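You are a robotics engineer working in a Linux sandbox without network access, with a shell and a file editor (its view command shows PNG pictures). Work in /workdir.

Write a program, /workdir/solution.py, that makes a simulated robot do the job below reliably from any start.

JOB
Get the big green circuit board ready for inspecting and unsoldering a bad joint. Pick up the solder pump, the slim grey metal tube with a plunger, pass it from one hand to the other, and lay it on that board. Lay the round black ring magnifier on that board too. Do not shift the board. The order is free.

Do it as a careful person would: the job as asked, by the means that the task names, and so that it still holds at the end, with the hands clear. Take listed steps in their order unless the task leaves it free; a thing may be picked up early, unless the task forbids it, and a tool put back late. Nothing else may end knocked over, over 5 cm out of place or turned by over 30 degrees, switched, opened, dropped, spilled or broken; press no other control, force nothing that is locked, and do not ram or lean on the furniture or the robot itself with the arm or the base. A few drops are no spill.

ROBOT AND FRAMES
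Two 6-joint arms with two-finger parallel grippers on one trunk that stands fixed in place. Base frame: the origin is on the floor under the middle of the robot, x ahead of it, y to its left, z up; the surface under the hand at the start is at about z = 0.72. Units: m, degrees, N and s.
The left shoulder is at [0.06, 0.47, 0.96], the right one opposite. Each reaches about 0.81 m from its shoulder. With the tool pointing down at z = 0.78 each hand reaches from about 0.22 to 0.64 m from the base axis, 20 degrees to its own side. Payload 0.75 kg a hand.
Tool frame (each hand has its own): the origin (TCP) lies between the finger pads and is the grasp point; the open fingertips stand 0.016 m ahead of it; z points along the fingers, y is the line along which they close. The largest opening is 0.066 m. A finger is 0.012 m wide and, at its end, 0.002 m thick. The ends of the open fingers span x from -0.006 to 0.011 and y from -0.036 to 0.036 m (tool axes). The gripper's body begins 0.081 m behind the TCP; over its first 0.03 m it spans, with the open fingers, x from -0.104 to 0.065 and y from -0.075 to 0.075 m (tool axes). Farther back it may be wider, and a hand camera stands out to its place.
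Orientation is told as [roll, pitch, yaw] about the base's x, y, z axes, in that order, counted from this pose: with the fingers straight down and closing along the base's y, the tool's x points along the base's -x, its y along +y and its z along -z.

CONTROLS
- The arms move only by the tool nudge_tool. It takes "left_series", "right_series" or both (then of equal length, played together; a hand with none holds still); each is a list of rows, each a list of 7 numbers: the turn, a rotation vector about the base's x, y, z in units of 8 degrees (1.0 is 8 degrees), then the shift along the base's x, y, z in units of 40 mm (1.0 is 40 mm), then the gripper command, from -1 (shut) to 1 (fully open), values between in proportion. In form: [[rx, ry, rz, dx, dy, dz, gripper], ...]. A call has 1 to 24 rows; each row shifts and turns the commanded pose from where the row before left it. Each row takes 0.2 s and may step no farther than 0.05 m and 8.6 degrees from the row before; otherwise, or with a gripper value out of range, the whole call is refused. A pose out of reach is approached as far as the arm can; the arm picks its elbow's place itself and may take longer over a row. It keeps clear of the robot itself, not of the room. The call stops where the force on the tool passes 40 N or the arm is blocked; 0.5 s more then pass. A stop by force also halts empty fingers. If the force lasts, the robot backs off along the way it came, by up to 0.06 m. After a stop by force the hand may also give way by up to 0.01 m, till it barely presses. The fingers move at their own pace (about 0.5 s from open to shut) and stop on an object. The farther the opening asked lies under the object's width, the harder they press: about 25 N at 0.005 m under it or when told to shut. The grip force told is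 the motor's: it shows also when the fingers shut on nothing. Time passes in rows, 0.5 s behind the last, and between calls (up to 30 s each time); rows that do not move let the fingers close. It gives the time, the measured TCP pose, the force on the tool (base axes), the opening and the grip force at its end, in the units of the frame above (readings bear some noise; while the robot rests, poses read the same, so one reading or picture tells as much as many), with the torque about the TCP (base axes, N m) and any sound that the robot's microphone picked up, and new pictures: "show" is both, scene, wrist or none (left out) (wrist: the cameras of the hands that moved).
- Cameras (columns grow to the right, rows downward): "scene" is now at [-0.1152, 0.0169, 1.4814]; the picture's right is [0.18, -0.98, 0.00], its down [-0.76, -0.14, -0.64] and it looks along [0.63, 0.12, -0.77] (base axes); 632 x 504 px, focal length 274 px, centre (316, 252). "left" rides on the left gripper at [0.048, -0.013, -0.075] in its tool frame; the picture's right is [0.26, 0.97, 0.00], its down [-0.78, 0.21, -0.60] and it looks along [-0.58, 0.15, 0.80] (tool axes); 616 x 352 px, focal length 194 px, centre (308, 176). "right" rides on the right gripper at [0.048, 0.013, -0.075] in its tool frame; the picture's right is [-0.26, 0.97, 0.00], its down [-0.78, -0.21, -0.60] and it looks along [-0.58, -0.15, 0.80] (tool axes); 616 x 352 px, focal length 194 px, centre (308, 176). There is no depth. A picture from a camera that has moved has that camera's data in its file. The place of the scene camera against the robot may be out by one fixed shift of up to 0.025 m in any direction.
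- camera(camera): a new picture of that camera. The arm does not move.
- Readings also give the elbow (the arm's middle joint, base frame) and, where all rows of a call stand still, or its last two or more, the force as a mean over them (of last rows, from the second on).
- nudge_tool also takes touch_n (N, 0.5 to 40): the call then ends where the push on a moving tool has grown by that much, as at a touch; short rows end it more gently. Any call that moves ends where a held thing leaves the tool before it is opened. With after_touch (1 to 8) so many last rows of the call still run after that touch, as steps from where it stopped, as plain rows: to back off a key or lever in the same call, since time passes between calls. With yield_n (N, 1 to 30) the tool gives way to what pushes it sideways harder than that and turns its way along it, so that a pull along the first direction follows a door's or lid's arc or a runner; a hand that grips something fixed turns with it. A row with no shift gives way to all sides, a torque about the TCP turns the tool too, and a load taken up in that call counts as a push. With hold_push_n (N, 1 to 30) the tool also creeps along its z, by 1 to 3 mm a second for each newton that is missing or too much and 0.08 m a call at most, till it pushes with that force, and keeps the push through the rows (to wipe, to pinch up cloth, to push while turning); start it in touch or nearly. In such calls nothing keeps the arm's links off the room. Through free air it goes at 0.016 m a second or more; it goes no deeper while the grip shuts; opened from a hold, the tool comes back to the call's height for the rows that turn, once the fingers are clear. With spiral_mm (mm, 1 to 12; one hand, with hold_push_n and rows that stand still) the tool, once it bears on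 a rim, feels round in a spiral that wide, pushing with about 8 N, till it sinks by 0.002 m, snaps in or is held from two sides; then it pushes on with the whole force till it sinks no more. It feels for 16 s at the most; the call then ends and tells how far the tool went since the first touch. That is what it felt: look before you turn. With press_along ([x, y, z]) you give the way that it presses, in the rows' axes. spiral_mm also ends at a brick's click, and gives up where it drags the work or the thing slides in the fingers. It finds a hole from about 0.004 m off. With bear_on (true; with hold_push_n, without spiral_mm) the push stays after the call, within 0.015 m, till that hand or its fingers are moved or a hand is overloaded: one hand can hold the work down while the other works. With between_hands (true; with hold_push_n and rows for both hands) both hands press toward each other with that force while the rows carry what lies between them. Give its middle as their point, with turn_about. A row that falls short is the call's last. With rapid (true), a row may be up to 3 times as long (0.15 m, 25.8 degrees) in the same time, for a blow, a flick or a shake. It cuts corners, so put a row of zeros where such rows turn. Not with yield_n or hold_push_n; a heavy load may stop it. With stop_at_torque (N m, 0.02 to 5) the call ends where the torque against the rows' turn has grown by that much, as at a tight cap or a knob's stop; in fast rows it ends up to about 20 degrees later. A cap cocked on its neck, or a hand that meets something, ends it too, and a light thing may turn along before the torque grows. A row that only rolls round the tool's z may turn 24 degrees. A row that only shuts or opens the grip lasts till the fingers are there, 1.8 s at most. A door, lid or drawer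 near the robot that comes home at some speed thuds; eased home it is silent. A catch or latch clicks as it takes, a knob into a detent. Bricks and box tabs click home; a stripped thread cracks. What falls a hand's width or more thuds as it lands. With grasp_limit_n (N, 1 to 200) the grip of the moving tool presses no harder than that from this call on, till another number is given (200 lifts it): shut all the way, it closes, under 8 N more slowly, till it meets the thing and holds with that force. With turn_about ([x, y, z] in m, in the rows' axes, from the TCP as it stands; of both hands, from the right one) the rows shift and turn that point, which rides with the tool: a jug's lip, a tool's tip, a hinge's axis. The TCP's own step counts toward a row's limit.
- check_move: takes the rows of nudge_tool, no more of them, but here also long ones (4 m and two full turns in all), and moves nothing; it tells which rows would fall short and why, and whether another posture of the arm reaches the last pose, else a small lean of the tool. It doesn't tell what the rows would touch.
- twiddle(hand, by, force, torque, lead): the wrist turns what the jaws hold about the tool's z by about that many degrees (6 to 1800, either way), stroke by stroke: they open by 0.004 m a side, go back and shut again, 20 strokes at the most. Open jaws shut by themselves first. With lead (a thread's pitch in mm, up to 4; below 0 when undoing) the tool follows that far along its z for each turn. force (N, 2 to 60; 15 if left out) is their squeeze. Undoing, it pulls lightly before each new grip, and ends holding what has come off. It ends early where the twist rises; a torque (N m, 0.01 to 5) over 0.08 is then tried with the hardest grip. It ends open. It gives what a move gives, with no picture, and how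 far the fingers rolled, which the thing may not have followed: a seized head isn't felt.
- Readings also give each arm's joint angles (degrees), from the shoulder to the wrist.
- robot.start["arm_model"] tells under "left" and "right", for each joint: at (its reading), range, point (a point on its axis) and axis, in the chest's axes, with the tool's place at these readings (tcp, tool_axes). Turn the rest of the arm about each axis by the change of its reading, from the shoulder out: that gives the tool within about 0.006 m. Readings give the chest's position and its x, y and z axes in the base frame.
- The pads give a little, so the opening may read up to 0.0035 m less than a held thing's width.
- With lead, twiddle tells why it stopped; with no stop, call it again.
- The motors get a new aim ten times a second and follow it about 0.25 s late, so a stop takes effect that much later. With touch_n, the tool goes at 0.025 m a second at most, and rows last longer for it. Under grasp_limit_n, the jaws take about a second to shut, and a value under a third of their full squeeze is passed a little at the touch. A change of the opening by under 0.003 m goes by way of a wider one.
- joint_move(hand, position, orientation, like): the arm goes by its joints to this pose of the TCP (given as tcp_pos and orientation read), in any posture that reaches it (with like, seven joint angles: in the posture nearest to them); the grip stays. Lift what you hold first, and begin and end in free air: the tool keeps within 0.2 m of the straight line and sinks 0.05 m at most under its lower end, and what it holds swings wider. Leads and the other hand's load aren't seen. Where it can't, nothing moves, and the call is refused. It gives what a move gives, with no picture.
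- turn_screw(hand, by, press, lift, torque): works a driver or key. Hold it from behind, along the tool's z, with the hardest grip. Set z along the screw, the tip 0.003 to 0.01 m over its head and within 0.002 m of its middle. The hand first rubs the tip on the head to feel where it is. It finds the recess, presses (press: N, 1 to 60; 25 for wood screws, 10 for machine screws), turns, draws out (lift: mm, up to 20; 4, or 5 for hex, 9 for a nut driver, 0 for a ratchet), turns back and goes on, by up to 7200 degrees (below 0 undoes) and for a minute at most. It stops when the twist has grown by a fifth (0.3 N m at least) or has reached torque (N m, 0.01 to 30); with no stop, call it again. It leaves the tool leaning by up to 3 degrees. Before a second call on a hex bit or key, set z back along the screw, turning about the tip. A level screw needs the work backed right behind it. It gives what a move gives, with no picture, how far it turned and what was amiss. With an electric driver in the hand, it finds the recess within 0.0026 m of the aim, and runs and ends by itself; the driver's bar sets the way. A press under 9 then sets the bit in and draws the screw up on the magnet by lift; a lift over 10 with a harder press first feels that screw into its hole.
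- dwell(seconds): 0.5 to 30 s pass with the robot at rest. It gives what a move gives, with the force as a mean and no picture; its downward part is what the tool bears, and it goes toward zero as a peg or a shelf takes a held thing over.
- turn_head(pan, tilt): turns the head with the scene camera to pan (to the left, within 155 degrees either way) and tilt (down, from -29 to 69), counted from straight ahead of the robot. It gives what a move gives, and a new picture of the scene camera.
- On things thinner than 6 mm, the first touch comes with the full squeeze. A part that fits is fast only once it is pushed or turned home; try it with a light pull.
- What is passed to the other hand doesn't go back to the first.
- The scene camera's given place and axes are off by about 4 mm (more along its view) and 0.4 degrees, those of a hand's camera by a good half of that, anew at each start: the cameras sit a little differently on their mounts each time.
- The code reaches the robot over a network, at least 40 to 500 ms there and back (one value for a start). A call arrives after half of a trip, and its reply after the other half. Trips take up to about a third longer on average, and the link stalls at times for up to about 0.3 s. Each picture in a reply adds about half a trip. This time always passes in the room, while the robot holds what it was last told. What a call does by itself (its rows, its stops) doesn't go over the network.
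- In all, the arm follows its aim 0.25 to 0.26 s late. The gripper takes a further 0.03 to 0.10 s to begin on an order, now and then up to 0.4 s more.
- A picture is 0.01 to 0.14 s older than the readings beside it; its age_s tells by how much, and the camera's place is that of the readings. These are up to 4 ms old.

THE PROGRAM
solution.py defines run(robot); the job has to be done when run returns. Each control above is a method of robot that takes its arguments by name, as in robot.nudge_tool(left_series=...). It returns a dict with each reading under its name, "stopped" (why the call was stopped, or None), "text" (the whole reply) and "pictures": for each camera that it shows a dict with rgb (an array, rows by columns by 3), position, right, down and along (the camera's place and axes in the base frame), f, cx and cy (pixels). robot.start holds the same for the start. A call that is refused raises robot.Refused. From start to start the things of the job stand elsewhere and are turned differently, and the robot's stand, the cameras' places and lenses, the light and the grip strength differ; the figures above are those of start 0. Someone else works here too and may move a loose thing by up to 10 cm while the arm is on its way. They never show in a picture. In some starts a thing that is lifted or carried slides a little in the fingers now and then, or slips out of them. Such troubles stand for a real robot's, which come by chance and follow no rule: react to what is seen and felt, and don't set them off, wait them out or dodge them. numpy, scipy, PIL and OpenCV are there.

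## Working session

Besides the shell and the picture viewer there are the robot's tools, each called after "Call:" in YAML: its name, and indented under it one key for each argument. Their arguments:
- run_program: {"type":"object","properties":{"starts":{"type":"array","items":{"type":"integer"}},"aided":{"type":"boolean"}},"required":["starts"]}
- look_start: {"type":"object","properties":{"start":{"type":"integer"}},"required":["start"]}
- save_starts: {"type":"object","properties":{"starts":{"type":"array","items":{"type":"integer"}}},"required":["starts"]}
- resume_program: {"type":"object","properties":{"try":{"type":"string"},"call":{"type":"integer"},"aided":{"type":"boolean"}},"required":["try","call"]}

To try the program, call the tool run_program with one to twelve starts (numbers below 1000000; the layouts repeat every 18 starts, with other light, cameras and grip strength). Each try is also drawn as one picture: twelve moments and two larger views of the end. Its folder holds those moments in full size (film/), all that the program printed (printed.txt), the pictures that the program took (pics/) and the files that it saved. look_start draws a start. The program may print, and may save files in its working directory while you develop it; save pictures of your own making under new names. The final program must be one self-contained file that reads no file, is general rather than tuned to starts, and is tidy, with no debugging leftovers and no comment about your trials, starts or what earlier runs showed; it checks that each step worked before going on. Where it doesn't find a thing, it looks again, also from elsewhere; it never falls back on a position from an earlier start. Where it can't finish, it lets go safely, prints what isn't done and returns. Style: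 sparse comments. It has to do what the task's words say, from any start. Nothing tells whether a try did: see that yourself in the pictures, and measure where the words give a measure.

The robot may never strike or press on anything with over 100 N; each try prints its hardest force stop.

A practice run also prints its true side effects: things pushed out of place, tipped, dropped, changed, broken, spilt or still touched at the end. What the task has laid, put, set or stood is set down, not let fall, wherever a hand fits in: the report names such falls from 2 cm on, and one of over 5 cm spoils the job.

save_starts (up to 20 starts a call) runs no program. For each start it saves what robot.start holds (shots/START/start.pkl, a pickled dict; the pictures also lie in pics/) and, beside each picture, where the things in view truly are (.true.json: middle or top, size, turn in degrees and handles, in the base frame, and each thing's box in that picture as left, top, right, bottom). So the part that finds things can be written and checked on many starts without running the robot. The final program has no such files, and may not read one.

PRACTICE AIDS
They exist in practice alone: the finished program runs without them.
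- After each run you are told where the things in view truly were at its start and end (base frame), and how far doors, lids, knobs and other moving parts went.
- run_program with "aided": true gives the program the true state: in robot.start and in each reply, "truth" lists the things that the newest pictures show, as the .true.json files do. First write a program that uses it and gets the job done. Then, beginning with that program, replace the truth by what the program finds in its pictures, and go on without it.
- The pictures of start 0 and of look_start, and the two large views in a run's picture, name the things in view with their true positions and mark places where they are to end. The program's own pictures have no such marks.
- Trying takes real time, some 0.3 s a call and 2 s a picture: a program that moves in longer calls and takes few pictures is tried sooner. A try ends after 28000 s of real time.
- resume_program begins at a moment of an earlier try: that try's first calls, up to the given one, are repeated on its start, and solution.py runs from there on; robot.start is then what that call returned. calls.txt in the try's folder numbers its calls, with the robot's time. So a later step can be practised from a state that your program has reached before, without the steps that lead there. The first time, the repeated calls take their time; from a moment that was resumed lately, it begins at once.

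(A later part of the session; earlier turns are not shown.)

```bash
cd /workdir; ls dev; wc -l dev/p_*.py solution.py
```

```text
bba.py
boardsfm.py
bpics.py
bs.py
bt.py
bt2.py
build.sh
dbg.py
explib.py
fr.py
gp.py
kin.py
lag2.py
lag3.py
lagdata.py
lagfit.py
lib.py
m.png
m0.png
m1.png
m2.png
mont.py
o.png
old
ortho.py
p_job.py
p_motion.py
p_plan.py
p_things.py
p_view.py
pdata.py
pt.py
rec.py
sc.py
show.py
st.py
summ.py
t.py
tt.py
u.py
v1
w.png
x_collect.py
zoom.py
   345 dev/p_job.py
   269 dev/p_motion.py
   170 dev/p_plan.py
   177 dev/p_things.py
   205 dev/p_view.py
  1192 solution.py
  2358 total
```

```bash
cd /workdir/dev; cat p_job.py
```

```text
class Job:
    def __init__(self, robot):
        self.robot, self.body = robot, Body(robot)
        self.arms = self.body.arms
        self.bench = self.taker = None
        self.last_seen, self.origin = {}, {}

    def other(self, arm):
        return self.arms[arm is self.arms[0]]

    def travel(self, arm, goal, *via, show=False):
        """Takes the hand to goal, as high as it takes to keep it and its load clear on the way."""
        points, start = arm.bulk(), arm.place
        for height in np.arange(TABLE + 0.08, TABLE + 0.34, 0.02):
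            stops = [place.raised(height) for place in (start, *via, goal)]
            way = [place for a, b in zip(stops, stops[1:]) for place in arm.between(a, b, np.linspace(0, 1, 9))]
            swept = np.vstack([place.carry(points) for place in way])
            if swept[:, 2].min() > TABLE + 0.05 and self.bench.clearance(swept) > 0.035:
                break
        if height > start.pos[2] + 0.005:
            self.body.move(arm, stops[0], step=0.02)
        return self.body.move(arm, *stops[1:], *[goal] * bool(height > goal.pos[2]), step=0.025, show=show)

    @staticmethod
    def home(arm):
        side = SIDES[arm.side]
        return Pose(np.array([0.36, 0.36 * side, 1.02]), tool(-10 * side, 0, -30 * side))

    def park(self, arm):
        if np.linalg.norm(arm.place.pos - self.home(arm).pos) > 0.06:
            self.travel(arm, self.home(arm))

    def find_board(self):
        if self.bench:
            for arm in self.arms:
                self.park(arm)
        pictures = self.body.play({arm: arm.rows([self.home(arm)], 0.025) for arm in self.arms}, True)
        places = lattice([0.25, -0.4, TABLE + Board.HEIGHT], [0.75, 0.4, TABLE + Board.HEIGHT], 0.015)
        fits = []
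        for pan, tilt in ((0, 48), (-15, 40), (15, 56)):
            view = View(self.robot.turn_head(pan=pan, tilt=tilt)["pictures"]["scene"])
            fits += [Fit(view, Board, Pose(guess.pos, guess.rot @ turn("ZYX", [flip, *Board.SLOPE])),
                         ways([0.012, 0.012, 0.005], [0.5, 0.5, 3]))
                     for guess in view.scan(Board, places, 0.015, 2) for flip in (0, 180)]
            fit = max(fits, key=lambda fit: fit.score, default=None)
            note('board', [round(float(f.score), 2) for f in fits])  # dbg
            if fit and fit.score > 0.5:
                break
        if not fit or fit.score < 0.35:
            raise Trouble("the circuit board is not to be seen")
        self.bench = Bench(Pose(np.r_[fit.pose.pos[:2], TABLE + Board.HEIGHT],
                                turn("ZYX", [azimuth(fit.pose.rot[:, 0]), *Board.SLOPE])))
        for arm in self.arms:
            self.look(arm, pictures)

    def look(self, arm, pictures):
        """The view from this hand, after gauging the arm against the board where that shows."""
        board, load = self.bench.board, [arm.hold.carry(arm.thing.BULK)] if arm.thing else []
        view = View(pictures[arm.side], arm, *load)
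        if view.extent(Board, board) > 12:
            fit = Fit(view, Board, board, arm.doubt(board.pos))
            if fit.score > 0.33:
                arm.gauge(fit.pose, board, fit.doubt)
            dbg(self, fit, fit.score > 0.33)  # dbg
        return View(pictures[arm.side], arm)

    def merit(self, fit):
        """On the plain table, a fit in the midst of clutter is suspect."""
        return fit.score - (0.15 if self.bench.on_board(fit.pose.pos) else 0.7 * fit.unrest) - (fit.seen < 0.4)

    def sight(self, view, thing, pose):
        """The fit of a thing that seems to lie about there; a hand's camera may be nearer, farther or askew."""
        guess = self.bench.lying(thing, pose.pos, azimuth(pose.rot[:, 0]))
        loose = float(bool(view.arm))
        nearer = np.r_[0.04 * loose * (view.camera.pos - guess.pos), 0, 0, 0]
        fit = Fit(view, thing, guess, np.vstack([nearer, ways([0.007, 0.004, 0], [3 * loose, 3 * loose, 5], guess.rot)]))
        dbg(self, fit, self.merit(fit) > thing.SURE)  # dbg
        return fit

    def spot(self, view, thing, middle, extent):
        """Fits of what looks most like the thing round that point, the best first."""
        guesses = [guess for places, count in zip(self.bench.places(thing, middle, extent), (3, 1))
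                   for guess in view.scan(thing, places, thing.SPACING, count)]
        fits = [max((self.sight(view, thing, guess @ end) for end in thing.ENDS), key=self.merit) for guess in guesses]
        return sorted(fits, key=self.merit, reverse=True)

    def hints(self, thing):
        """Points worth a close look: where it was last, what the head sees, then all over the bench."""
        if thing in self.last_seen:
            yield self.last_seen.pop(thing)
        for pan, tilt in ((0, 48), (10, 56)):
            for arm in self.arms:
                self.park(arm)
            view = View(self.robot.turn_head(pan=pan, tilt=tilt)["pictures"]["scene"])
            fits = self.spot(view, thing, np.array([0.46, 0]), np.array([0.24, 0.56]))
            fits.sort(key=lambda fit: 0.4 * np.linalg.norm(fit.pose.pos - self.bench.board.pos) - self.merit(fit))
            yield from (fit.pose.carry(thing.MIDDLE) for fit in fits[:2])
        yield self.bench.board.carry(thing.SPOT)
        for y, x in product((-0.36, -0.2, 0.2, 0.36), (0.38, 0.55)):
            yield np.array([x, y, TABLE])

    def reacher(self, thing, point):
        """The arm on that side; once the pump is passed, the taker keeps it as far as it reaches."""
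        def distance(arm):
            return np.linalg.norm((point - arm.shoulder)[:2])

        if thing is Pump and self.taker:
            return self.taker if distance(self.taker) < 0.7 else self.other(self.taker)
        return min(self.arms, key=distance)

    def view_of(self, arm, point):
        self.park(self.other(arm))
        place = plan_look(self.bench, arm, point)
        arm.opening = OPEN
        return self.look(arm, self.travel(arm, place, show=True))

    def find(self, thing):
        """The pose of the thing, taken from a close view that has it in the middle."""
        for hint in self.hints(thing):
            for _ in range(3):
                point = self.bench.lying(thing, hint, 0).pos
                try:
                    view = self.view_of(self.reacher(thing, point), point)
                except Unplanned:
                    break
                fit = next(iter(self.spot(view, thing, point, 0.16)), None)
                if not fit or self.merit(fit) < 0.8 * thing.SURE:
                    break
                hint = fit.pose.carry(thing.MIDDLE)
                if np.linalg.norm((hint - point)[:2]) < 0.05:
                    if self.merit(fit) < thing.SURE:
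                        break
                    self.last_seen[thing] = hint
                    return self.bench.lying(thing, fit.pose.pos, thing.heading(view, fit.pose))
        raise Trouble("the " + thing.NAME + " is not to be seen")

    def follow(self, view, thing, pose, doubt):
        """The pose of a thing that is being closed in on. Someone may have moved it meanwhile."""
        fit = Fit(view, thing, pose, np.vstack([doubt, ways([0.005, 0.003, 0], [0, 0, 2], pose.rot)]))
        dbg(self, fit, fit.score > 0.45)  # dbg
        if fit.score < 0.45:
            raise Trouble("the " + thing.NAME + " is no longer where it was")
        yaw = azimuth((fit.pose if thing is Pump else pose).rot[:, 0])
        return Pose(fit.pose.pos, self.bench.lying(thing, pose.pos, yaw).rot)

    def pick(self, arm, thing, pose):
        self.park(self.other(arm))
        self.origin.setdefault(thing, pose.carry(thing.MIDDLE))
        arm.opening = thing.OPENING
        for _ in range(3):
            before, grip = pose, plan_grip(self.bench, arm, thing, pose)
            view = self.look(arm, self.travel(arm, (pose @ grip).backed(STANDOFFS[0]), show=True))
            pose = self.follow(view, thing, pose, 1.3 * arm.doubt(pose.pos))
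            if np.linalg.norm((pose.pos - before.pos)[:2]) < 0.012:
                break
        for standoff in STANDOFFS[1:]:
            view = View(self.body.move(arm, (pose @ grip).backed(standoff), show=True)[arm.side], arm)
            pose = self.follow(view, thing, pose, ways([0.002, 0.002, 0.003], [2.5, 2.5, 0]))
        place = pose @ grip
        self.body.move(arm, place.backed(0.004), step=0.006)
        short = arm.place.local(place.pos)[2]
        note('  grip miss', np.round(arm.place.local(place.pos) * 1000, 1))  # dbg
        if short > 0.01:
            raise Trouble("the fingers met something on the way down")
        arm.opening = thing.WIDTH + 0.008
        self.body.move(arm, place.backed(max(short - 0.006, 0)), step=0.003)
        note('  grip miss', np.round(arm.place.local(place.pos) * 1000, 1), self.robot.log[-1][2][arm.side + '_ft_force'])  # dbg
        self.body.jaws(arm, 0)
        if not thing.GRIPS[0] < arm.width < thing.GRIPS[1]:
            raise Trouble("the fingers missed the " + thing.NAME)
        arm.take(thing, pose)
        out = np.zeros(3) if self.bench.on_board(pose.pos) else plan_way_out(self.bench, arm)
        way = [0.008 * UP, 0.01 * UP + out] * bool(out.any()) + [0.04 * UP + out]
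        self.body.move(arm, *map(arm.place.moved, way))

    def check_hold(self, arm, pictures=None):
        """Measures how the thing sits in the fingers."""
        view, thing = self.look(arm, pictures or self.robot.camera(camera=arm.side)["pictures"]), arm.thing
        if arm.width < 0.003:
            raise Trouble("the " + thing.NAME + " slipped out")
        guess = arm.place @ arm.hold
        doubt = ways([0.006, 0.0015, 0.003], [1.5, 7, 1.5], arm.place.rot)
        fit = Fit(view, thing, guess, levered(doubt, guess.pos - arm.place.pos))
        dbg(self, fit, fit.score > 0.4, True)  # dbg
        if fit.score > 0.4:
            arm.hold = arm.place.inverse() @ fit.pose

    def hand_over(self, giver):
        taker = self.other(giver)
        self.check_hold(giver)
        for _ in range(3):
            if not 0.009 < giver.hold.local(PAD)[0] < 0.05:
                self.set_down(giver)
                raise Trouble("the solder pump left no room for the other hand")
            hold, (give, grip) = giver.hold, plan_meeting(self.bench, giver, taker)
            self.check_hold(giver, self.travel(giver, give, show=True))
            if np.linalg.norm(giver.hold.pos - hold.pos) < 0.005 and abs(Pump.pitch(giver.hold) - Pump.pitch(hold)) < 7:
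                break
        pump = held = giver.place @ giver.hold
        doubt = np.vstack([giver.doubt(held.pos), ways([0.003, 0.002, 0.002], [0, 2, 2], held.rot)])
        taker.opening = 0.05
        self.travel(taker, (pump @ grip).backed(0.12))
        for standoff in (0.07, 0.03, 0.01):
            view = self.look(taker, self.body.move(taker, (pump @ grip).backed(standoff), show=True))
            fit = Fit(view, Pump, held, np.vstack([doubt, taker.doubt(held.pos)]))
            dbg(self, fit, fit.score > 0.38)  # dbg
            if fit.score < 0.38 or giver.width < Pump.GRIPS[0]:
                raise Trouble("the taking hand does not see the solder pump")
            pump = fit.pose
        for _ in range(2):
            self.body.move(taker, pump @ grip, step=0.006)
            miss = taker.place.local((pump @ grip).pos)
            note('  take miss', np.round(miss * 1000, 1))  # dbg
            if np.abs(miss).max() < 0.0025:
                break
        self.body.jaws(taker, 0)
        if not Pump.GRIPS[0] < taker.width < Pump.GRIPS[1]:
            raise Trouble("the taking hand missed the solder pump")
        taker.take(Pump, pump)
        giver.thing, self.taker = None, taker
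        self.body.jaws(giver, 0.05)
        self.body.move(giver, giver.place.backed(0.09), step=0.02)
        self.park(giver)

    def lay(self, arm, ground, spots, *via):
        """Lowers the thing by sight till it all but touches, so that nothing presses on the ground."""
        thing = arm.thing
        self.check_hold(arm)
        rest = plan_rest(self.bench, arm, ground, spots)
        self.check_hold(arm, self.travel(arm, rest.moved(0.045 * UP), *(Pose(p, rest.rot) for p in via), show=True))
        if ground is self.bench.board and arm.gauged is not arm.reading:
            self.find_board()
            raise Trouble("the circuit board was not where it had been seen")
        rest = plan_rest(self.bench, arm, ground, spots)
        self.check_hold(arm, self.body.move(arm, rest.moved(0.025 * UP), show=True))
        for _ in range(8):
            gap = ground.local(arm.place.carry(arm.bulk()))[:, 2].min()
            note('  gap %.1f' % (gap * 1000))  # dbg
            if gap < GAP + 0.001:
                break
            down = min(gap - GAP, max(0.7 * (gap - GAP), 0.004))
            self.check_hold(arm, self.body.move(arm, arm.place.moved(-down * UP), step=0.006, show=True))
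        else:
            raise Trouble("the " + thing.NAME + " does not come down")
        pose = arm.place @ arm.hold
        arm.thing, self.last_seen[thing] = None, pose.carry(thing.MIDDLE)
        self.body.jaws(arm, arm.width + RELEASE)
        self.body.move(arm, arm.place.moved(0.06 * UP))
        return pose

    def set_down(self, arm):
        """Puts the held thing back on the table where it came from."""
        spot = self.origin[arm.thing] * [1, 1, 0]
        away = unit((spot - self.bench.tub.pos) * [1, 1, 0])
        self.lay(arm, Pose(TABLE * UP), [(40 * far, spot + far * away) for far in (0, 0.02, 0.04)])

    def lay_on_board(self, arm):
        thing, board = arm.thing, self.bench.board
        spots = [(0, thing.SPOT)] + [(0.5 + 40 * np.linalg.norm(spot - thing.SPOT), spot) for spot in Board.BORNE]
        round_tub = board.local(arm.place.pos)[1] > 0.1
        via = [np.r_[board.carry([-0.17, 0.17, 0])[:2], TABLE]] * bool(round_tub)
        pose = self.lay(arm, board, spots, *via)
        self.bench.laid[thing] = pose
        self.inspect(arm)

    def inspect(self, arm):
        """Checks that all that was laid lies on the board."""
        laid = self.bench.laid
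        middle = np.mean([pose.carry(thing.MIDDLE) for thing, pose in laid.items()], axis=0)
        view = self.view_of(arm, middle)
        for thing, pose in list(laid.items()):
            fit = self.sight(view, thing, pose)
            if fit.score < 0.45:
                fit = next(iter(self.spot(view, thing, pose.pos, 0.08)), fit)
            if fit.score > 0.45 and self.bench.on_board(fit.pose.carry(thing.MIDDLE), 0.015):
                laid[thing] = fit.pose
            else:
                del laid[thing]
                print("The", thing.NAME, "is not seen on the board.")

    def recover(self):
        """Takes the hands back into free air; a hand that holds nothing opens."""
        for arm in sorted(self.arms, key=lambda arm: bool(arm.thing)):
            if arm.thing:
                self.body.jaws(arm, 0)
            if arm.thing and arm.width < 0.003:
                self.last_seen[arm.thing], arm.thing = arm.place.pos, None
            if not arm.thing and arm.opening == 0:
                self.body.jaws(arm, max(arm.width + RELEASE, 0.036))
            if arm.place.pos[2] < TABLE + 0.22:
                self.body.move(arm, arm.place.moved(0.04 * UP) if arm.thing else arm.place.backed(0.06))
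            if self.other(arm).thing:
                self.park(arm)

    def put(self, thing):
        """Brings the thing onto the board, taking up the work wherever a mishap has left it."""
        arm = next((arm for arm in self.arms if arm.thing), None)
        if not arm:
            pose = self.find(thing)
            arm = self.reacher(thing, pose.pos)
            self.pick(arm, thing, pose)
        if thing is Pump and arm is not self.taker:
            self.hand_over(arm)
            arm = self.taker
        self.lay_on_board(arm)

    def attempt(self, step, *arguments):
        try:
            return step(*arguments)
        except Trouble as trouble:
            print("Setback:", trouble)
            note('## SETBACK', len(self.robot.log) - 1, trouble)  # dbg
        for _ in range(3):
            with suppress(Trouble):
                return self.recover()

    def work(self):
        self.find_board()
        for thing in (Pump, Ring, Pump):
            for _ in range(5):
                if thing not in self.bench.laid:
                    self.attempt(self.put, thing)
            for arm in self.arms:
                if arm.thing:
                    self.attempt(self.set_down, arm)
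            if any(arm.thing for arm in self.arms):
                raise Trouble("the " + thing.NAME + " cannot be set down")
        for arm in self.arms:
            self.attempt(self.park, arm)


def run(robot):
    robot = Rec(robot)  # dbg
    job = Job(robot)
    try:
        job.work()
    except Trouble as trouble:
        print("Stopped:", trouble)
    finally:  # dbg
        dbg_end(job)  # dbg
    for thing in (Pump, Ring):
        if not job.bench or thing not in job.bench.laid:
            print("Not done: the", thing.NAME, "does not lie on the board.")
```

```bash
cd /workdir/dev; cat p_motion.py p_things.py
```

```text
"""Lays the solder pump, passed from hand to hand, and the ring magnifier on the green circuit board.

Things are found by fitting their outlines to the pictures. All places are reckoned against the board:
whenever a hand's camera sees it, the error of that arm's readings is estimated anew.
"""
from contextlib import suppress
from itertools import product
from typing import NamedTuple

import cv2
import numpy as np
from scipy.spatial.transform import Rotation as Rot

TABLE = 0.72
UP = np.array([0.0, 0.0, 1.0])
TOOL_DOWN = np.diag([-1.0, 1.0, -1.0])
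OPEN = 0.066
RELEASE = 0.014
TIP = 0.016
GAP = 0.003
STANDOFFS = (0.085, 0.04, 0.014)
PAD = np.array([0.002, 0.0, 0.0])
SIDES = {"left": 1, "right": -1}


class Trouble(Exception):
    """A step did not work out."""


class Unplanned(Trouble):
    """No way was found to do a step."""


class Pose(NamedTuple):
    pos: np.ndarray
    rot: np.ndarray = np.eye(3)

    def __matmul__(self, other):
        return Pose(self.carry(other.pos), self.rot @ other.rot)

    def inverse(self):
        return Pose(-self.pos @ self.rot, self.rot.T)

    def carry(self, points):
        return self.pos + np.asarray(points) @ self.rot.T

    def local(self, points):
        return (points - self.pos) @ self.rot

    def moved(self, by):
        return Pose(self.pos + by, self.rot)

    def backed(self, distance):
        return self.moved(-distance * self.rot[:, 2])

    def raised(self, height):
        return self.moved(max(height - self.pos[2], 0) * UP)


def unit(v):
    return v / np.linalg.norm(v, axis=-1, keepdims=True)


def turn(axes, degrees):
    return Rot.from_euler(axes, degrees, degrees=True).as_matrix()


def spin(start, goal):
    return Rot.from_matrix(goal @ start.T).as_rotvec()


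def circle(degrees):
    angles = np.radians(degrees)
    return np.stack([np.cos(angles), np.sin(angles), 0 * angles], -1)


def azimuth(v):
    return np.degrees(np.arctan2(v[1], v[0]))


def tool(yaw, pitch=0.0, roll=0.0):
    """Fingers down, pitched to point along yaw, then rolled about that heading."""
    return turn("ZXY", [yaw, roll, -pitch]) @ TOOL_DOWN


def lattice(low, high, gap=0.008):
    axes = [np.linspace(a, b, int(np.ceil((b - a) / gap)) + 1) for a, b in zip(low, high)]
    return np.stack(np.meshgrid(*axes, indexing="ij"), -1).reshape(-1, len(axes))


def finger(opening, side):
    """Points on one finger, in the tool frame."""
    points = []
    for back in np.arange(0, 0.097, 0.008):
        half = 0.006 + 0.37 * min(back, 0.066) if back < 0.08 else 0.021
        thick = min(0.002 + 0.42 * back, 0.029)
        section = lattice([-half, 0.08 * back], [half, thick], 0.012)
        points.append(np.c_[section[:, 0], side * (section[:, 1] + opening / 2), np.full(len(section), TIP - back)])
    return np.vstack(points) + PAD


def hand(opening):
    housing = [lattice(low, high, 0.016) for low, high in (
        ([-0.024, -0.075, -0.11], [0.024, 0.075, -0.081]),
        ([0.02, -0.026, -0.088], [0.065, 0.026, -0.066]),
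        ([-0.104, -0.024, -0.135], [-0.03, 0.024, -0.095]),
        ([-0.03, -0.03, -0.22], [0.03, 0.03, -0.11]))]
    return np.vstack([finger(opening, 1), finger(opening, -1), *housing])


class Arm:
    UPPER, OFFSET, FORE, HAND = 0.3058, 11.22, 0.3, 0.2
    LOW = np.array([-170, -95, 30, -150, 12, -166])
    HIGH = np.array([170, 64, 170, 150, 120, 166])
    PLAY = np.array([0.25, 2.3, 0.45, 0.25, 0.2, 0.3])

    def __init__(self, side, start):
        self.side = side
        self.shoulder = np.add(start["arm_model"][side]["point"][1], start["chest position"])
        self.read(start)
        self.lead = np.zeros(6)
        self.opening = OPEN
        self.thing = self.hold = None
        self.bias, self.skew = np.zeros(3), np.eye(3)
        self.spread = np.diag([0.015, 0.015, 0.005, 0.04, 0.04, 0.04])
        self.gauged = self.reading

    def read(self, reply):
        self.reading = Pose(np.array(reply[self.side + "_tcp_pos"]),
                            turn("xyz", reply[self.side + "_orientation"]) @ TOOL_DOWN)
        self.width = reply[self.side + "_gripper_width"]

    @property
    def place(self):
        """Where the tool is, as far as the error of its readings is known."""
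        return Pose(self.reading.pos + self.bias, self.skew @ self.reading.rot)

    def told(self, place):
        """What the readings show when the tool is at that place."""
        return Pose(place.pos - self.bias, self.skew.T @ place.rot)

    def doubt(self, point):
        """The ways in which the hand may misplace a point; they grow as it leaves the posture last gauged."""
        change = min(1, np.linalg.norm(self.reading.pos - self.gauged.pos) / 0.3
                     + np.linalg.norm(spin(self.gauged.rot, self.reading.rot)))
        drift = np.repeat([0.0012 + 0.004 * change, 0.008 + 0.042 * change], 3)
        return levered(np.vstack([self.spread, np.diag(drift)]), point - self.place.pos)

    def gauge(self, seen, true, doubt):
        """Corrects the readings by a landmark that was seen in one pose and lies in another."""
        place = true @ seen.inverse() @ self.place
        self.bias, self.skew = place.pos - self.reading.pos, place.rot @ self.reading.rot.T
        self.spread, self.gauged = levered(doubt, place.pos - true.pos), self.reading

    def take(self, thing, pose):
        """Notes what the fingers have shut on; they have drawn it to their middle."""
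        hold = self.place.inverse() @ pose
        gripped = hold.carry(hold.local(PAD) * thing.AXIS)
        self.thing, self.hold = thing, hold.moved(-gripped * [0, 1, 0])

    def bulk(self):
        """Points on the hand and on what it holds, in the tool frame."""
        if self.thing:
            return np.vstack([hand(self.thing.WIDTH + RELEASE), self.hold.carry(self.thing.BULK)])
        return hand(self.opening)

    def joints(self, pose):
        d = pose.backed(self.HAND).pos - self.shoulder
        cos = (d @ d - self.UPPER**2 - self.FORE**2) / (2 * self.UPPER * self.FORE)
        bend = np.arccos(np.clip(cos, -1, 1))
        lean = np.arctan2(np.hypot(d[0], d[1]), d[2]) - np.arctan2(
            self.FORE * np.sin(bend), self.UPPER + self.FORE * np.cos(bend))
        swing = np.arctan2(d[1], d[0])
        cz, sz, cy, sy = np.cos(swing), np.sin(swing), np.cos(lean + bend), np.sin(lean + bend)
        m = np.array([[cz * cy, sz * cy, -sy], [-sz, cz, 0], [cz * sy, sz * sy, cy]]) @ pose.rot
        q = [swing, lean, bend, np.arctan2(m[1, 2], m[0, 2]), np.arccos(np.clip(m[2, 2], -1, 1)),
             np.arctan2(m[2, 1], -m[2, 0])]
        return np.degrees(q) + [0, -self.OFFSET, self.OFFSET, 0, 0, 0]

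    def slack(self, pose):
        """Degrees left to the nearest joint limit; below zero the pose is out of reach."""
        q = self.joints(pose)
        return min((q - self.LOW).min(), (self.HIGH - q).min())

    def strain(self, *places):
        """A cost that grows towards the limits of the arm."""
        slack = min(self.slack(self.told(place)) for place in places)
        return np.inf if slack < 2 else 2 * max(0, 1 - slack / 16)**2

    def pose(self, q):
        upper = turn("ZY", [q[0], q[1] + self.OFFSET])
        fore = turn("ZY", [q[0], q[1] + q[2]])
        rot = fore @ turn("ZYZ", q[3:])
        return Pose(self.shoulder + (self.UPPER * upper + self.FORE * fore + self.HAND * rot)[:, 2], rot)

    def between(self, start, goal, shares):
        """Straight where the arm can follow; wide turns go the way that the joints allow."""
        shift, swing = goal.pos - start.pos, spin(start.rot, goal.rot)
        q0, q1 = self.joints(start), self.joints(goal)
        if np.abs(q1 - q0)[3:].max() < 50 and np.linalg.norm(swing) < 0.8 or np.linalg.norm(swing) < 0.15:
            return [Pose(start.pos + t * shift, Rot.from_rotvec(t * swing).as_matrix() @ start.rot) for t in shares]
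        swung = [self.pose(q0 + t * (q1 - q0)) for t in shares]
        straight = [Pose(start.pos + t * shift, pose.rot) for t, pose in zip(shares, swung)]
        return straight if min(map(self.slack, straight)) > -5 else swung

    def path(self, start, goal, step):
        """Poses from start to goal, easing in and out."""
        count = 1
        while count < 120:
            t = np.arange(1, count + 1) / count
            poses = self.between(start, goal, t if count < 4 else t - 0.1 * np.sin(2 * np.pi * t))
            worst = max(max(np.linalg.norm(b.pos - a.pos) / step, np.linalg.norm(spin(a.rot, b.rot)) / 0.125)
                        for a, b in zip([start] + poses, poses))
            if worst <= 1:
                return poses
            count = max(count + 1, int(count * worst))
        raise Trouble("no smooth way leads there")

    def rows(self, places, step):
        """Turns and shifts through these places. Where a joint turns back, its play is taken up first."""
        def aim(pose):
            q = self.joints(pose)
            return self.pose(q + self.lead) @ self.pose(q).inverse() @ pose

        poses = [self.reading]
        for place in places:
            poses += self.path(poses[-1], self.told(place), step)
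        aims = [aim(self.reading)]
        for a, b in zip(poses, poses[1:]):
            change, before = self.joints(b) - self.joints(a), self.lead
            self.lead = np.where(np.abs(change) > 0.03, np.sign(change) * self.PLAY / 2, before)
            aims += [aim(a), aim(b)] if self.lead[1] != before[1] else [aim(b)]
        return [np.r_[np.degrees(spin(a.rot, b.rot)) / 8, (b.pos - a.pos) / 0.04] for a, b in zip(aims, aims[1:])]


class Body:
    """Moves the arms and keeps their readings up to date."""

    def __init__(self, robot):
        self.robot = robot
        self.arms = [Arm(side, robot.start) for side in SIDES]

    def play(self, series, show=False):
        """Runs the rows of each arm and gives the last pictures; raises where the arms were stopped."""
        length = max(map(len, series.values())) + show
        for first in range(0, length, 24):
            call = {"show": "wrist"} if show and first + 24 >= length else {}
            for arm, rows in series.items():
                part = np.pad(rows, ((0, length - len(rows)), (0, 0)))[first:first + 24]
                call[arm.side + "_series"] = [row + [float(2 * arm.opening / OPEN - 1)] for row in part.tolist()]
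            try:
                reply = self.robot.nudge_tool(**call)
            except self.robot.Refused as refusal:
                raise Trouble(refusal)
            for arm in self.arms:
                arm.read(reply)
            short = [key for key in reply if "out of reach" in key]
            if reply["stopped"] or short:
                for arm in series:
                    arm.lead = np.zeros(6)
                raise Trouble(reply["stopped"] or short[0])
        return reply.get("pictures")

    def move(self, arm, *places, step=0.012, show=False):
        return self.play({arm: arm.rows(places, step)}, show)

    def jaws(self, arm, opening, show=False):
        arm.opening = min(opening, OPEN)
        return self.play({arm: np.zeros((2, 6))}, show)


class Board:
    """Origin in the middle of the top face, x along the long side, away from the cut corner."""
    NAME = "circuit board"
    HEIGHT, SLOPE = 0.081, (1.0, 2.5)
    YAWS = np.arange(0, 360, 6)
    RIM = strokes([[(166.9, 86.3), (-31.5, 87.5), (-32.4, 71.9), (-41.5, 66), (-51.2, 71.8), (-54.8, 88.6),
                    (-152.9, 88.4), (-173.4, 71.9), (-168.6, -81.9), (26.4, -90.8), (29.9, -80.9), (38.6, -76.9),
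                    (49.4, -79.2), (58.6, -89.6), (175.6, -89.5), (166.9, 86.3)]])
    # The hole, the broad solder tracks and the big joints.
    MARKS = strokes([
        patch(8.3, (-43.8, 51.5)),
        patch(3.4, (-141.5, 43), (-126, 52), (-89, 51.5), (-69, 26.5)),
        patch(3.3, (-142.5, 26), (-127, 39), (-99, 39), (-95, 25.5)),
        patch(4, (-25, 49.5), (-23, 31)), patch(4.5, (-31, 17), (-39, 8), (-44, -6)),
        patch(3.8, (-3, 1), (-1, -13), (45, -13), (58, -7)), patch(3.5, (62, -46), (61, -75)),
        *(patch(4, joint) for joint in ((-140, 76.5), (-123, 77), (-83.5, 78), (-62, 78), (-157.5, 26.5), (-66, 14),
                                        (-64, 65.5), (-21, 72), (-53, -26), (-59, -34), (16, -23)))])
    POINTS, TANGENTS = map(np.vstack, zip(RIM, MARKS))
    FINENESS = np.repeat([1, 2], [len(RIM[0]), len(MARKS[0])])
    FACE, PLAIN = lattice([-0.15, -0.065, 0], [0.15, 0.065, 0], 0.05), 0.55
    HALO = circle(np.arange(0, 360, 30)) * [0.24, 0.14, 0]
    BORNE = np.array([[-0.135, -0.035, 0], [-0.135, 0.01, 0], [-0.13, 0.045, 0], [-0.09, -0.025, 0], [-0.085, 0.04, 0],
                      [-0.04, 0, 0], [0, 0.035, 0]])

    @classmethod
    def contour(cls, eye):
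        """What lies far off or is seen at a flat angle counts for less."""
        sharpness = 0.3 * eye[:, 2:] / ((eye[:, None] - cls.POINTS)**2).sum(-1)
        return cls.POINTS, cls.TANGENTS, np.clip(sharpness, 0.01, 1)**cls.FINENESS

    @staticmethod
    def contrast(inner, outer):
        change = inner - outer
        return np.maximum(change[..., 1] + 0.6 * change[..., 2], 0) / (0.06 * (inner + outer)[..., 0] + 6)

    @staticmethod
    def tinted(light, green, yellow):
        return (green > -0.02 * light) & (yellow > 0.1 * light)


class Pump:
    """Origin on the axis of the barrel, x towards the plunger. The button stands at x = 0.039."""
    NAME = "solder pump"
    HEIGHT, WIDTH, OPENING, GRIPS = 0.01, 0.02, 0.036, (0.015, 0.024)
    DEPTH, FLOOR, SURE = 0.0085, -0.0015, 0.42
    AXIS, MIDDLE, SPOT = np.array([1, 0, 0]), np.array([0.012, 0, 0]), np.array([-0.048, 0.027, 0])
    YAWS, SPACING = np.arange(0, 360, 15), 0.007
    ENDS = (Pose(np.zeros(3)), Pose(np.array([0.028, 0, 0]), turn("z", 180)))
    # Points on the flanks: x, radius, flare, weight. Points on the rims: x, radius, way out, angle, weight.
    FLANKS = np.array([
        [(a + (b - a) * t) / 1000, (r + (s - r) * t) / 1000, (s - r) / (b - a), weight]
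        for a, b, r, s, count, weight in ((-53.5, -42, 2.2, 3.5, 3, 0.8), (-41.5, -29, 5.3, 10, 3, 1),
                                          (-29, 53.5, 10, 10, 10, 1), (56, 85, 2.5, 2.5, 4, 0.5),
                                          (85.5, 93, 6.5, 6.5, 2, 0.7))
        for t in (np.arange(count) + 0.5) / count])
    RIMS = np.array([
        [x / 1000, radius / 1000, way, np.radians(side * angle), weight]
        for x, radius, way, angles, weight in ((-53.5, 2.2, -1, (25,), 1), (53.5, 10, 1, (30, 55), 1),
                                               (85.5, 6.5, -1, (50,), 0.7), (93, 6.5, 1, (15, 50), 0.7))
        for angle in angles for side in (1, -1)])
    WEIGHTS = np.r_[FLANKS[:, 3], FLANKS[:, 3], RIMS[:, 4]]
    KNOB = np.r_[FLANKS[:, 0], FLANKS[:, 0], RIMS[:, 0]] > 0.085
    BULK = np.vstack([np.roll(r * circle(np.arange(0, 360, 15)), 1, 1) + [x, 0, 0] for x, r in (
        (-0.0535, 0.003), (-0.04, 0.006), *((x, 0.01) for x in np.linspace(-0.029, 0.0535, 6)), (0.07, 0.003),
        (0.093, 0.0065))] + [0.0033 * circle(np.arange(0, 360, 90)) + [0.039, 0, 0.014]])
    FACE, PLAIN = lattice([-0.036, 0, 0], [0.045, 0, 0], 0.012), 0.85
    HALO = circle(np.arange(0, 360, 12)) * [0.085, 0.035, 0] + [0.012, 0, -0.01]

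    @classmethod
    def contour(cls, eye):
        axis, eye = np.array([1.0, 0, 0]), eye[:, None]
        away = np.linalg.norm(eye[..., 1:], axis=-1, keepdims=True) + 1e-9
        facing = eye * [0, 1, 1] / away
        beside = np.cross(axis, facing)
        x, radius, flare, _ = cls.FLANKS.T[..., None]
        cos = np.clip((radius + flare * (eye[..., :1] - x)) / away, -0.95, 0.95)
        points, tangents = [], []
        for side in (1, -1):
            out = cos * facing + side * np.sqrt(1 - cos**2) * beside
            points.append(x * axis + radius * out)
            tangents.append(side * (axis + flare * out))
        x, radius, way, angle, _ = cls.RIMS.T[..., None]
        toward = np.sign(way * (x - eye[..., :1])) * facing
        points.append(x * axis + radius * (np.cos(angle) * toward + np.sin(angle) * beside))
        tangents.append(way * (np.sin(angle) * toward - np.cos(angle) * beside))
        points, hidden = np.hstack(points), False
        for end in (-0.029, 0.0535):
            share = (end - points[..., :1]) / (eye - points)[..., :1]
            across = np.linalg.norm((points + share * (eye - points))[..., 1:], axis=-1)
            hidden |= (across < 0.0102) & (np.abs(share[..., 0] - 0.5) < 0.499)
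        on_barrel = np.abs(points[..., 0] - 0.012) < 0.042
        return points, np.hstack(tangents), cls.WEIGHTS * (on_barrel | ~hidden)

    @classmethod
    def contrast(cls, inner, outer):
        """The metal is greyer than what is behind it, or lighter; the knob is darker."""
        def colour(sample):
            return np.abs(sample[..., 1:3]).sum(-1) / (sample[..., 0] + 15)

        lighter = (inner - outer)[..., 0] / ((inner + outer)[..., 0] + 60)
        greyer = colour(outer) - colour(inner)
        hue = np.abs(inner[..., 1:3] / (inner[..., :1] + 15) - outer[..., 1:3] / (outer[..., :1] + 15)).sum(-1)
        metal = 7 * np.maximum(lighter, -0.6 * lighter) + 4 * hue + 8 * np.minimum(greyer, 0)
        return np.maximum(np.where(cls.KNOB, -12 * lighter, metal), 0)

    @staticmethod
    def tinted(light, green, yellow):
        return (light > 45) & (green > -0.09 * light) & (green < 0.33 * light) & (np.abs(yellow) < 0.38 * light)

    @staticmethod
    def heading(view, pose):
        return azimuth(pose.rot[:, 0])

    @staticmethod
    def grips():
        """Ways to take it, as cost, point and tool turn. They leave the nozzle's end to the other hand."""
        for flip, along, pitch, roll in product((0, 180), (0.021, 0.016), range(-30, 31, 6), range(-24, 25, 6)):
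            cost = flip / 400 + 80 * (0.021 - along) + (pitch / 26)**2 + (roll / 17)**2
            yield cost, np.array([along, 0, 0]), tool(flip, pitch, roll)

    @staticmethod
    def pitch(hold):
        """The pitch of the tool at which it lies level."""
        return np.degrees(np.arctan(-hold.rot[2, 0] / hold.rot[0, 0]))


class Ring:
    """Origin in the middle of the ring, z up, x between the two lugs."""
    NAME = "ring magnifier"
    HEIGHT, WIDTH, OPENING, GRIPS = 0.008, 0.05, OPEN, (0.042, 0.061)
    DEPTH, FLOOR, SURE = 0.005, 0.0015, 0.52
    AXIS, MIDDLE, SPOT = np.zeros(3), np.zeros(3), np.array([-0.127, -0.012, 0])
    YAWS, SPACING = [0], 0.004
    ENDS = (Pose(np.zeros(3)),)
    LUGS = np.array([-58, 58])
    RIM = circle(np.arange(0, 360, 15))
    BULK = np.vstack([0.025 * RIM - 0.008 * UP, 0.0235 * RIM + 0.008 * UP])
    FACE, PLAIN = 0.02 * RIM[::3] + 0.008 * UP, 0.85
    HALO = 0.045 * RIM - 0.008 * UP

    @classmethod
    def contour(cls, eye):
        onward = np.cross(UP, cls.RIM)
        points = np.vstack([cls.BULK, 0.0172 * cls.RIM + 0.008 * UP])
        near = eye @ cls.RIM.T > 0.025
        weights = np.hstack([near, np.where(near, 0.4, 1), np.full(near.shape, 0.7)])
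        return points, np.vstack([onward, onward, -onward]), weights

    @staticmethod
    def contrast(inner, outer):
        change = np.abs(inner - outer)
        return (change[..., 0] + 2 * change[..., 1] + 0.5 * change[..., 2]) / (0.07 * (inner + outer)[..., 0] + 5)

    @staticmethod
    def tinted(light, green, yellow):
        return (np.abs(green) < 0.12 * light + 4) & (np.abs(yellow) < 0.25 * light + 5) & (light < 200)

    @classmethod
    def heading(cls, view, pose):
        """The direction in which a pair of lugs stands out most from the ground."""
        angles = np.arange(0, 360, 3)
        spokes = circle(angles[:, None, None] + cls.LUGS[:, None] + [0, -14, 14])
        colour = view.sample(view.project(pose.pos + 0.0288 * spokes - 0.001 * UP))
        lug = cls.contrast(colour[:, :, :1], colour[:, :, 1:]).min(-1) * colour[..., 3].min(-1)
        return angles[np.sqrt(lug).sum(-1).argmax()]

    @classmethod
    def grips(cls):
        for yaw, pitch in product(range(0, 360, 8), range(6, 25, 3)):
            from_lug = np.abs((yaw - cls.LUGS) % 180 - 90).min()
            yield ((pitch - 18) / 14)**2 + max(0, 1 - from_lug / 34)**2 * 5, np.zeros(3), tool(yaw, pitch)

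    @staticmethod
    def pitch(hold):
        return np.degrees(np.arctan(hold.rot[0, 2] / hold.rot[2, 2]))
```

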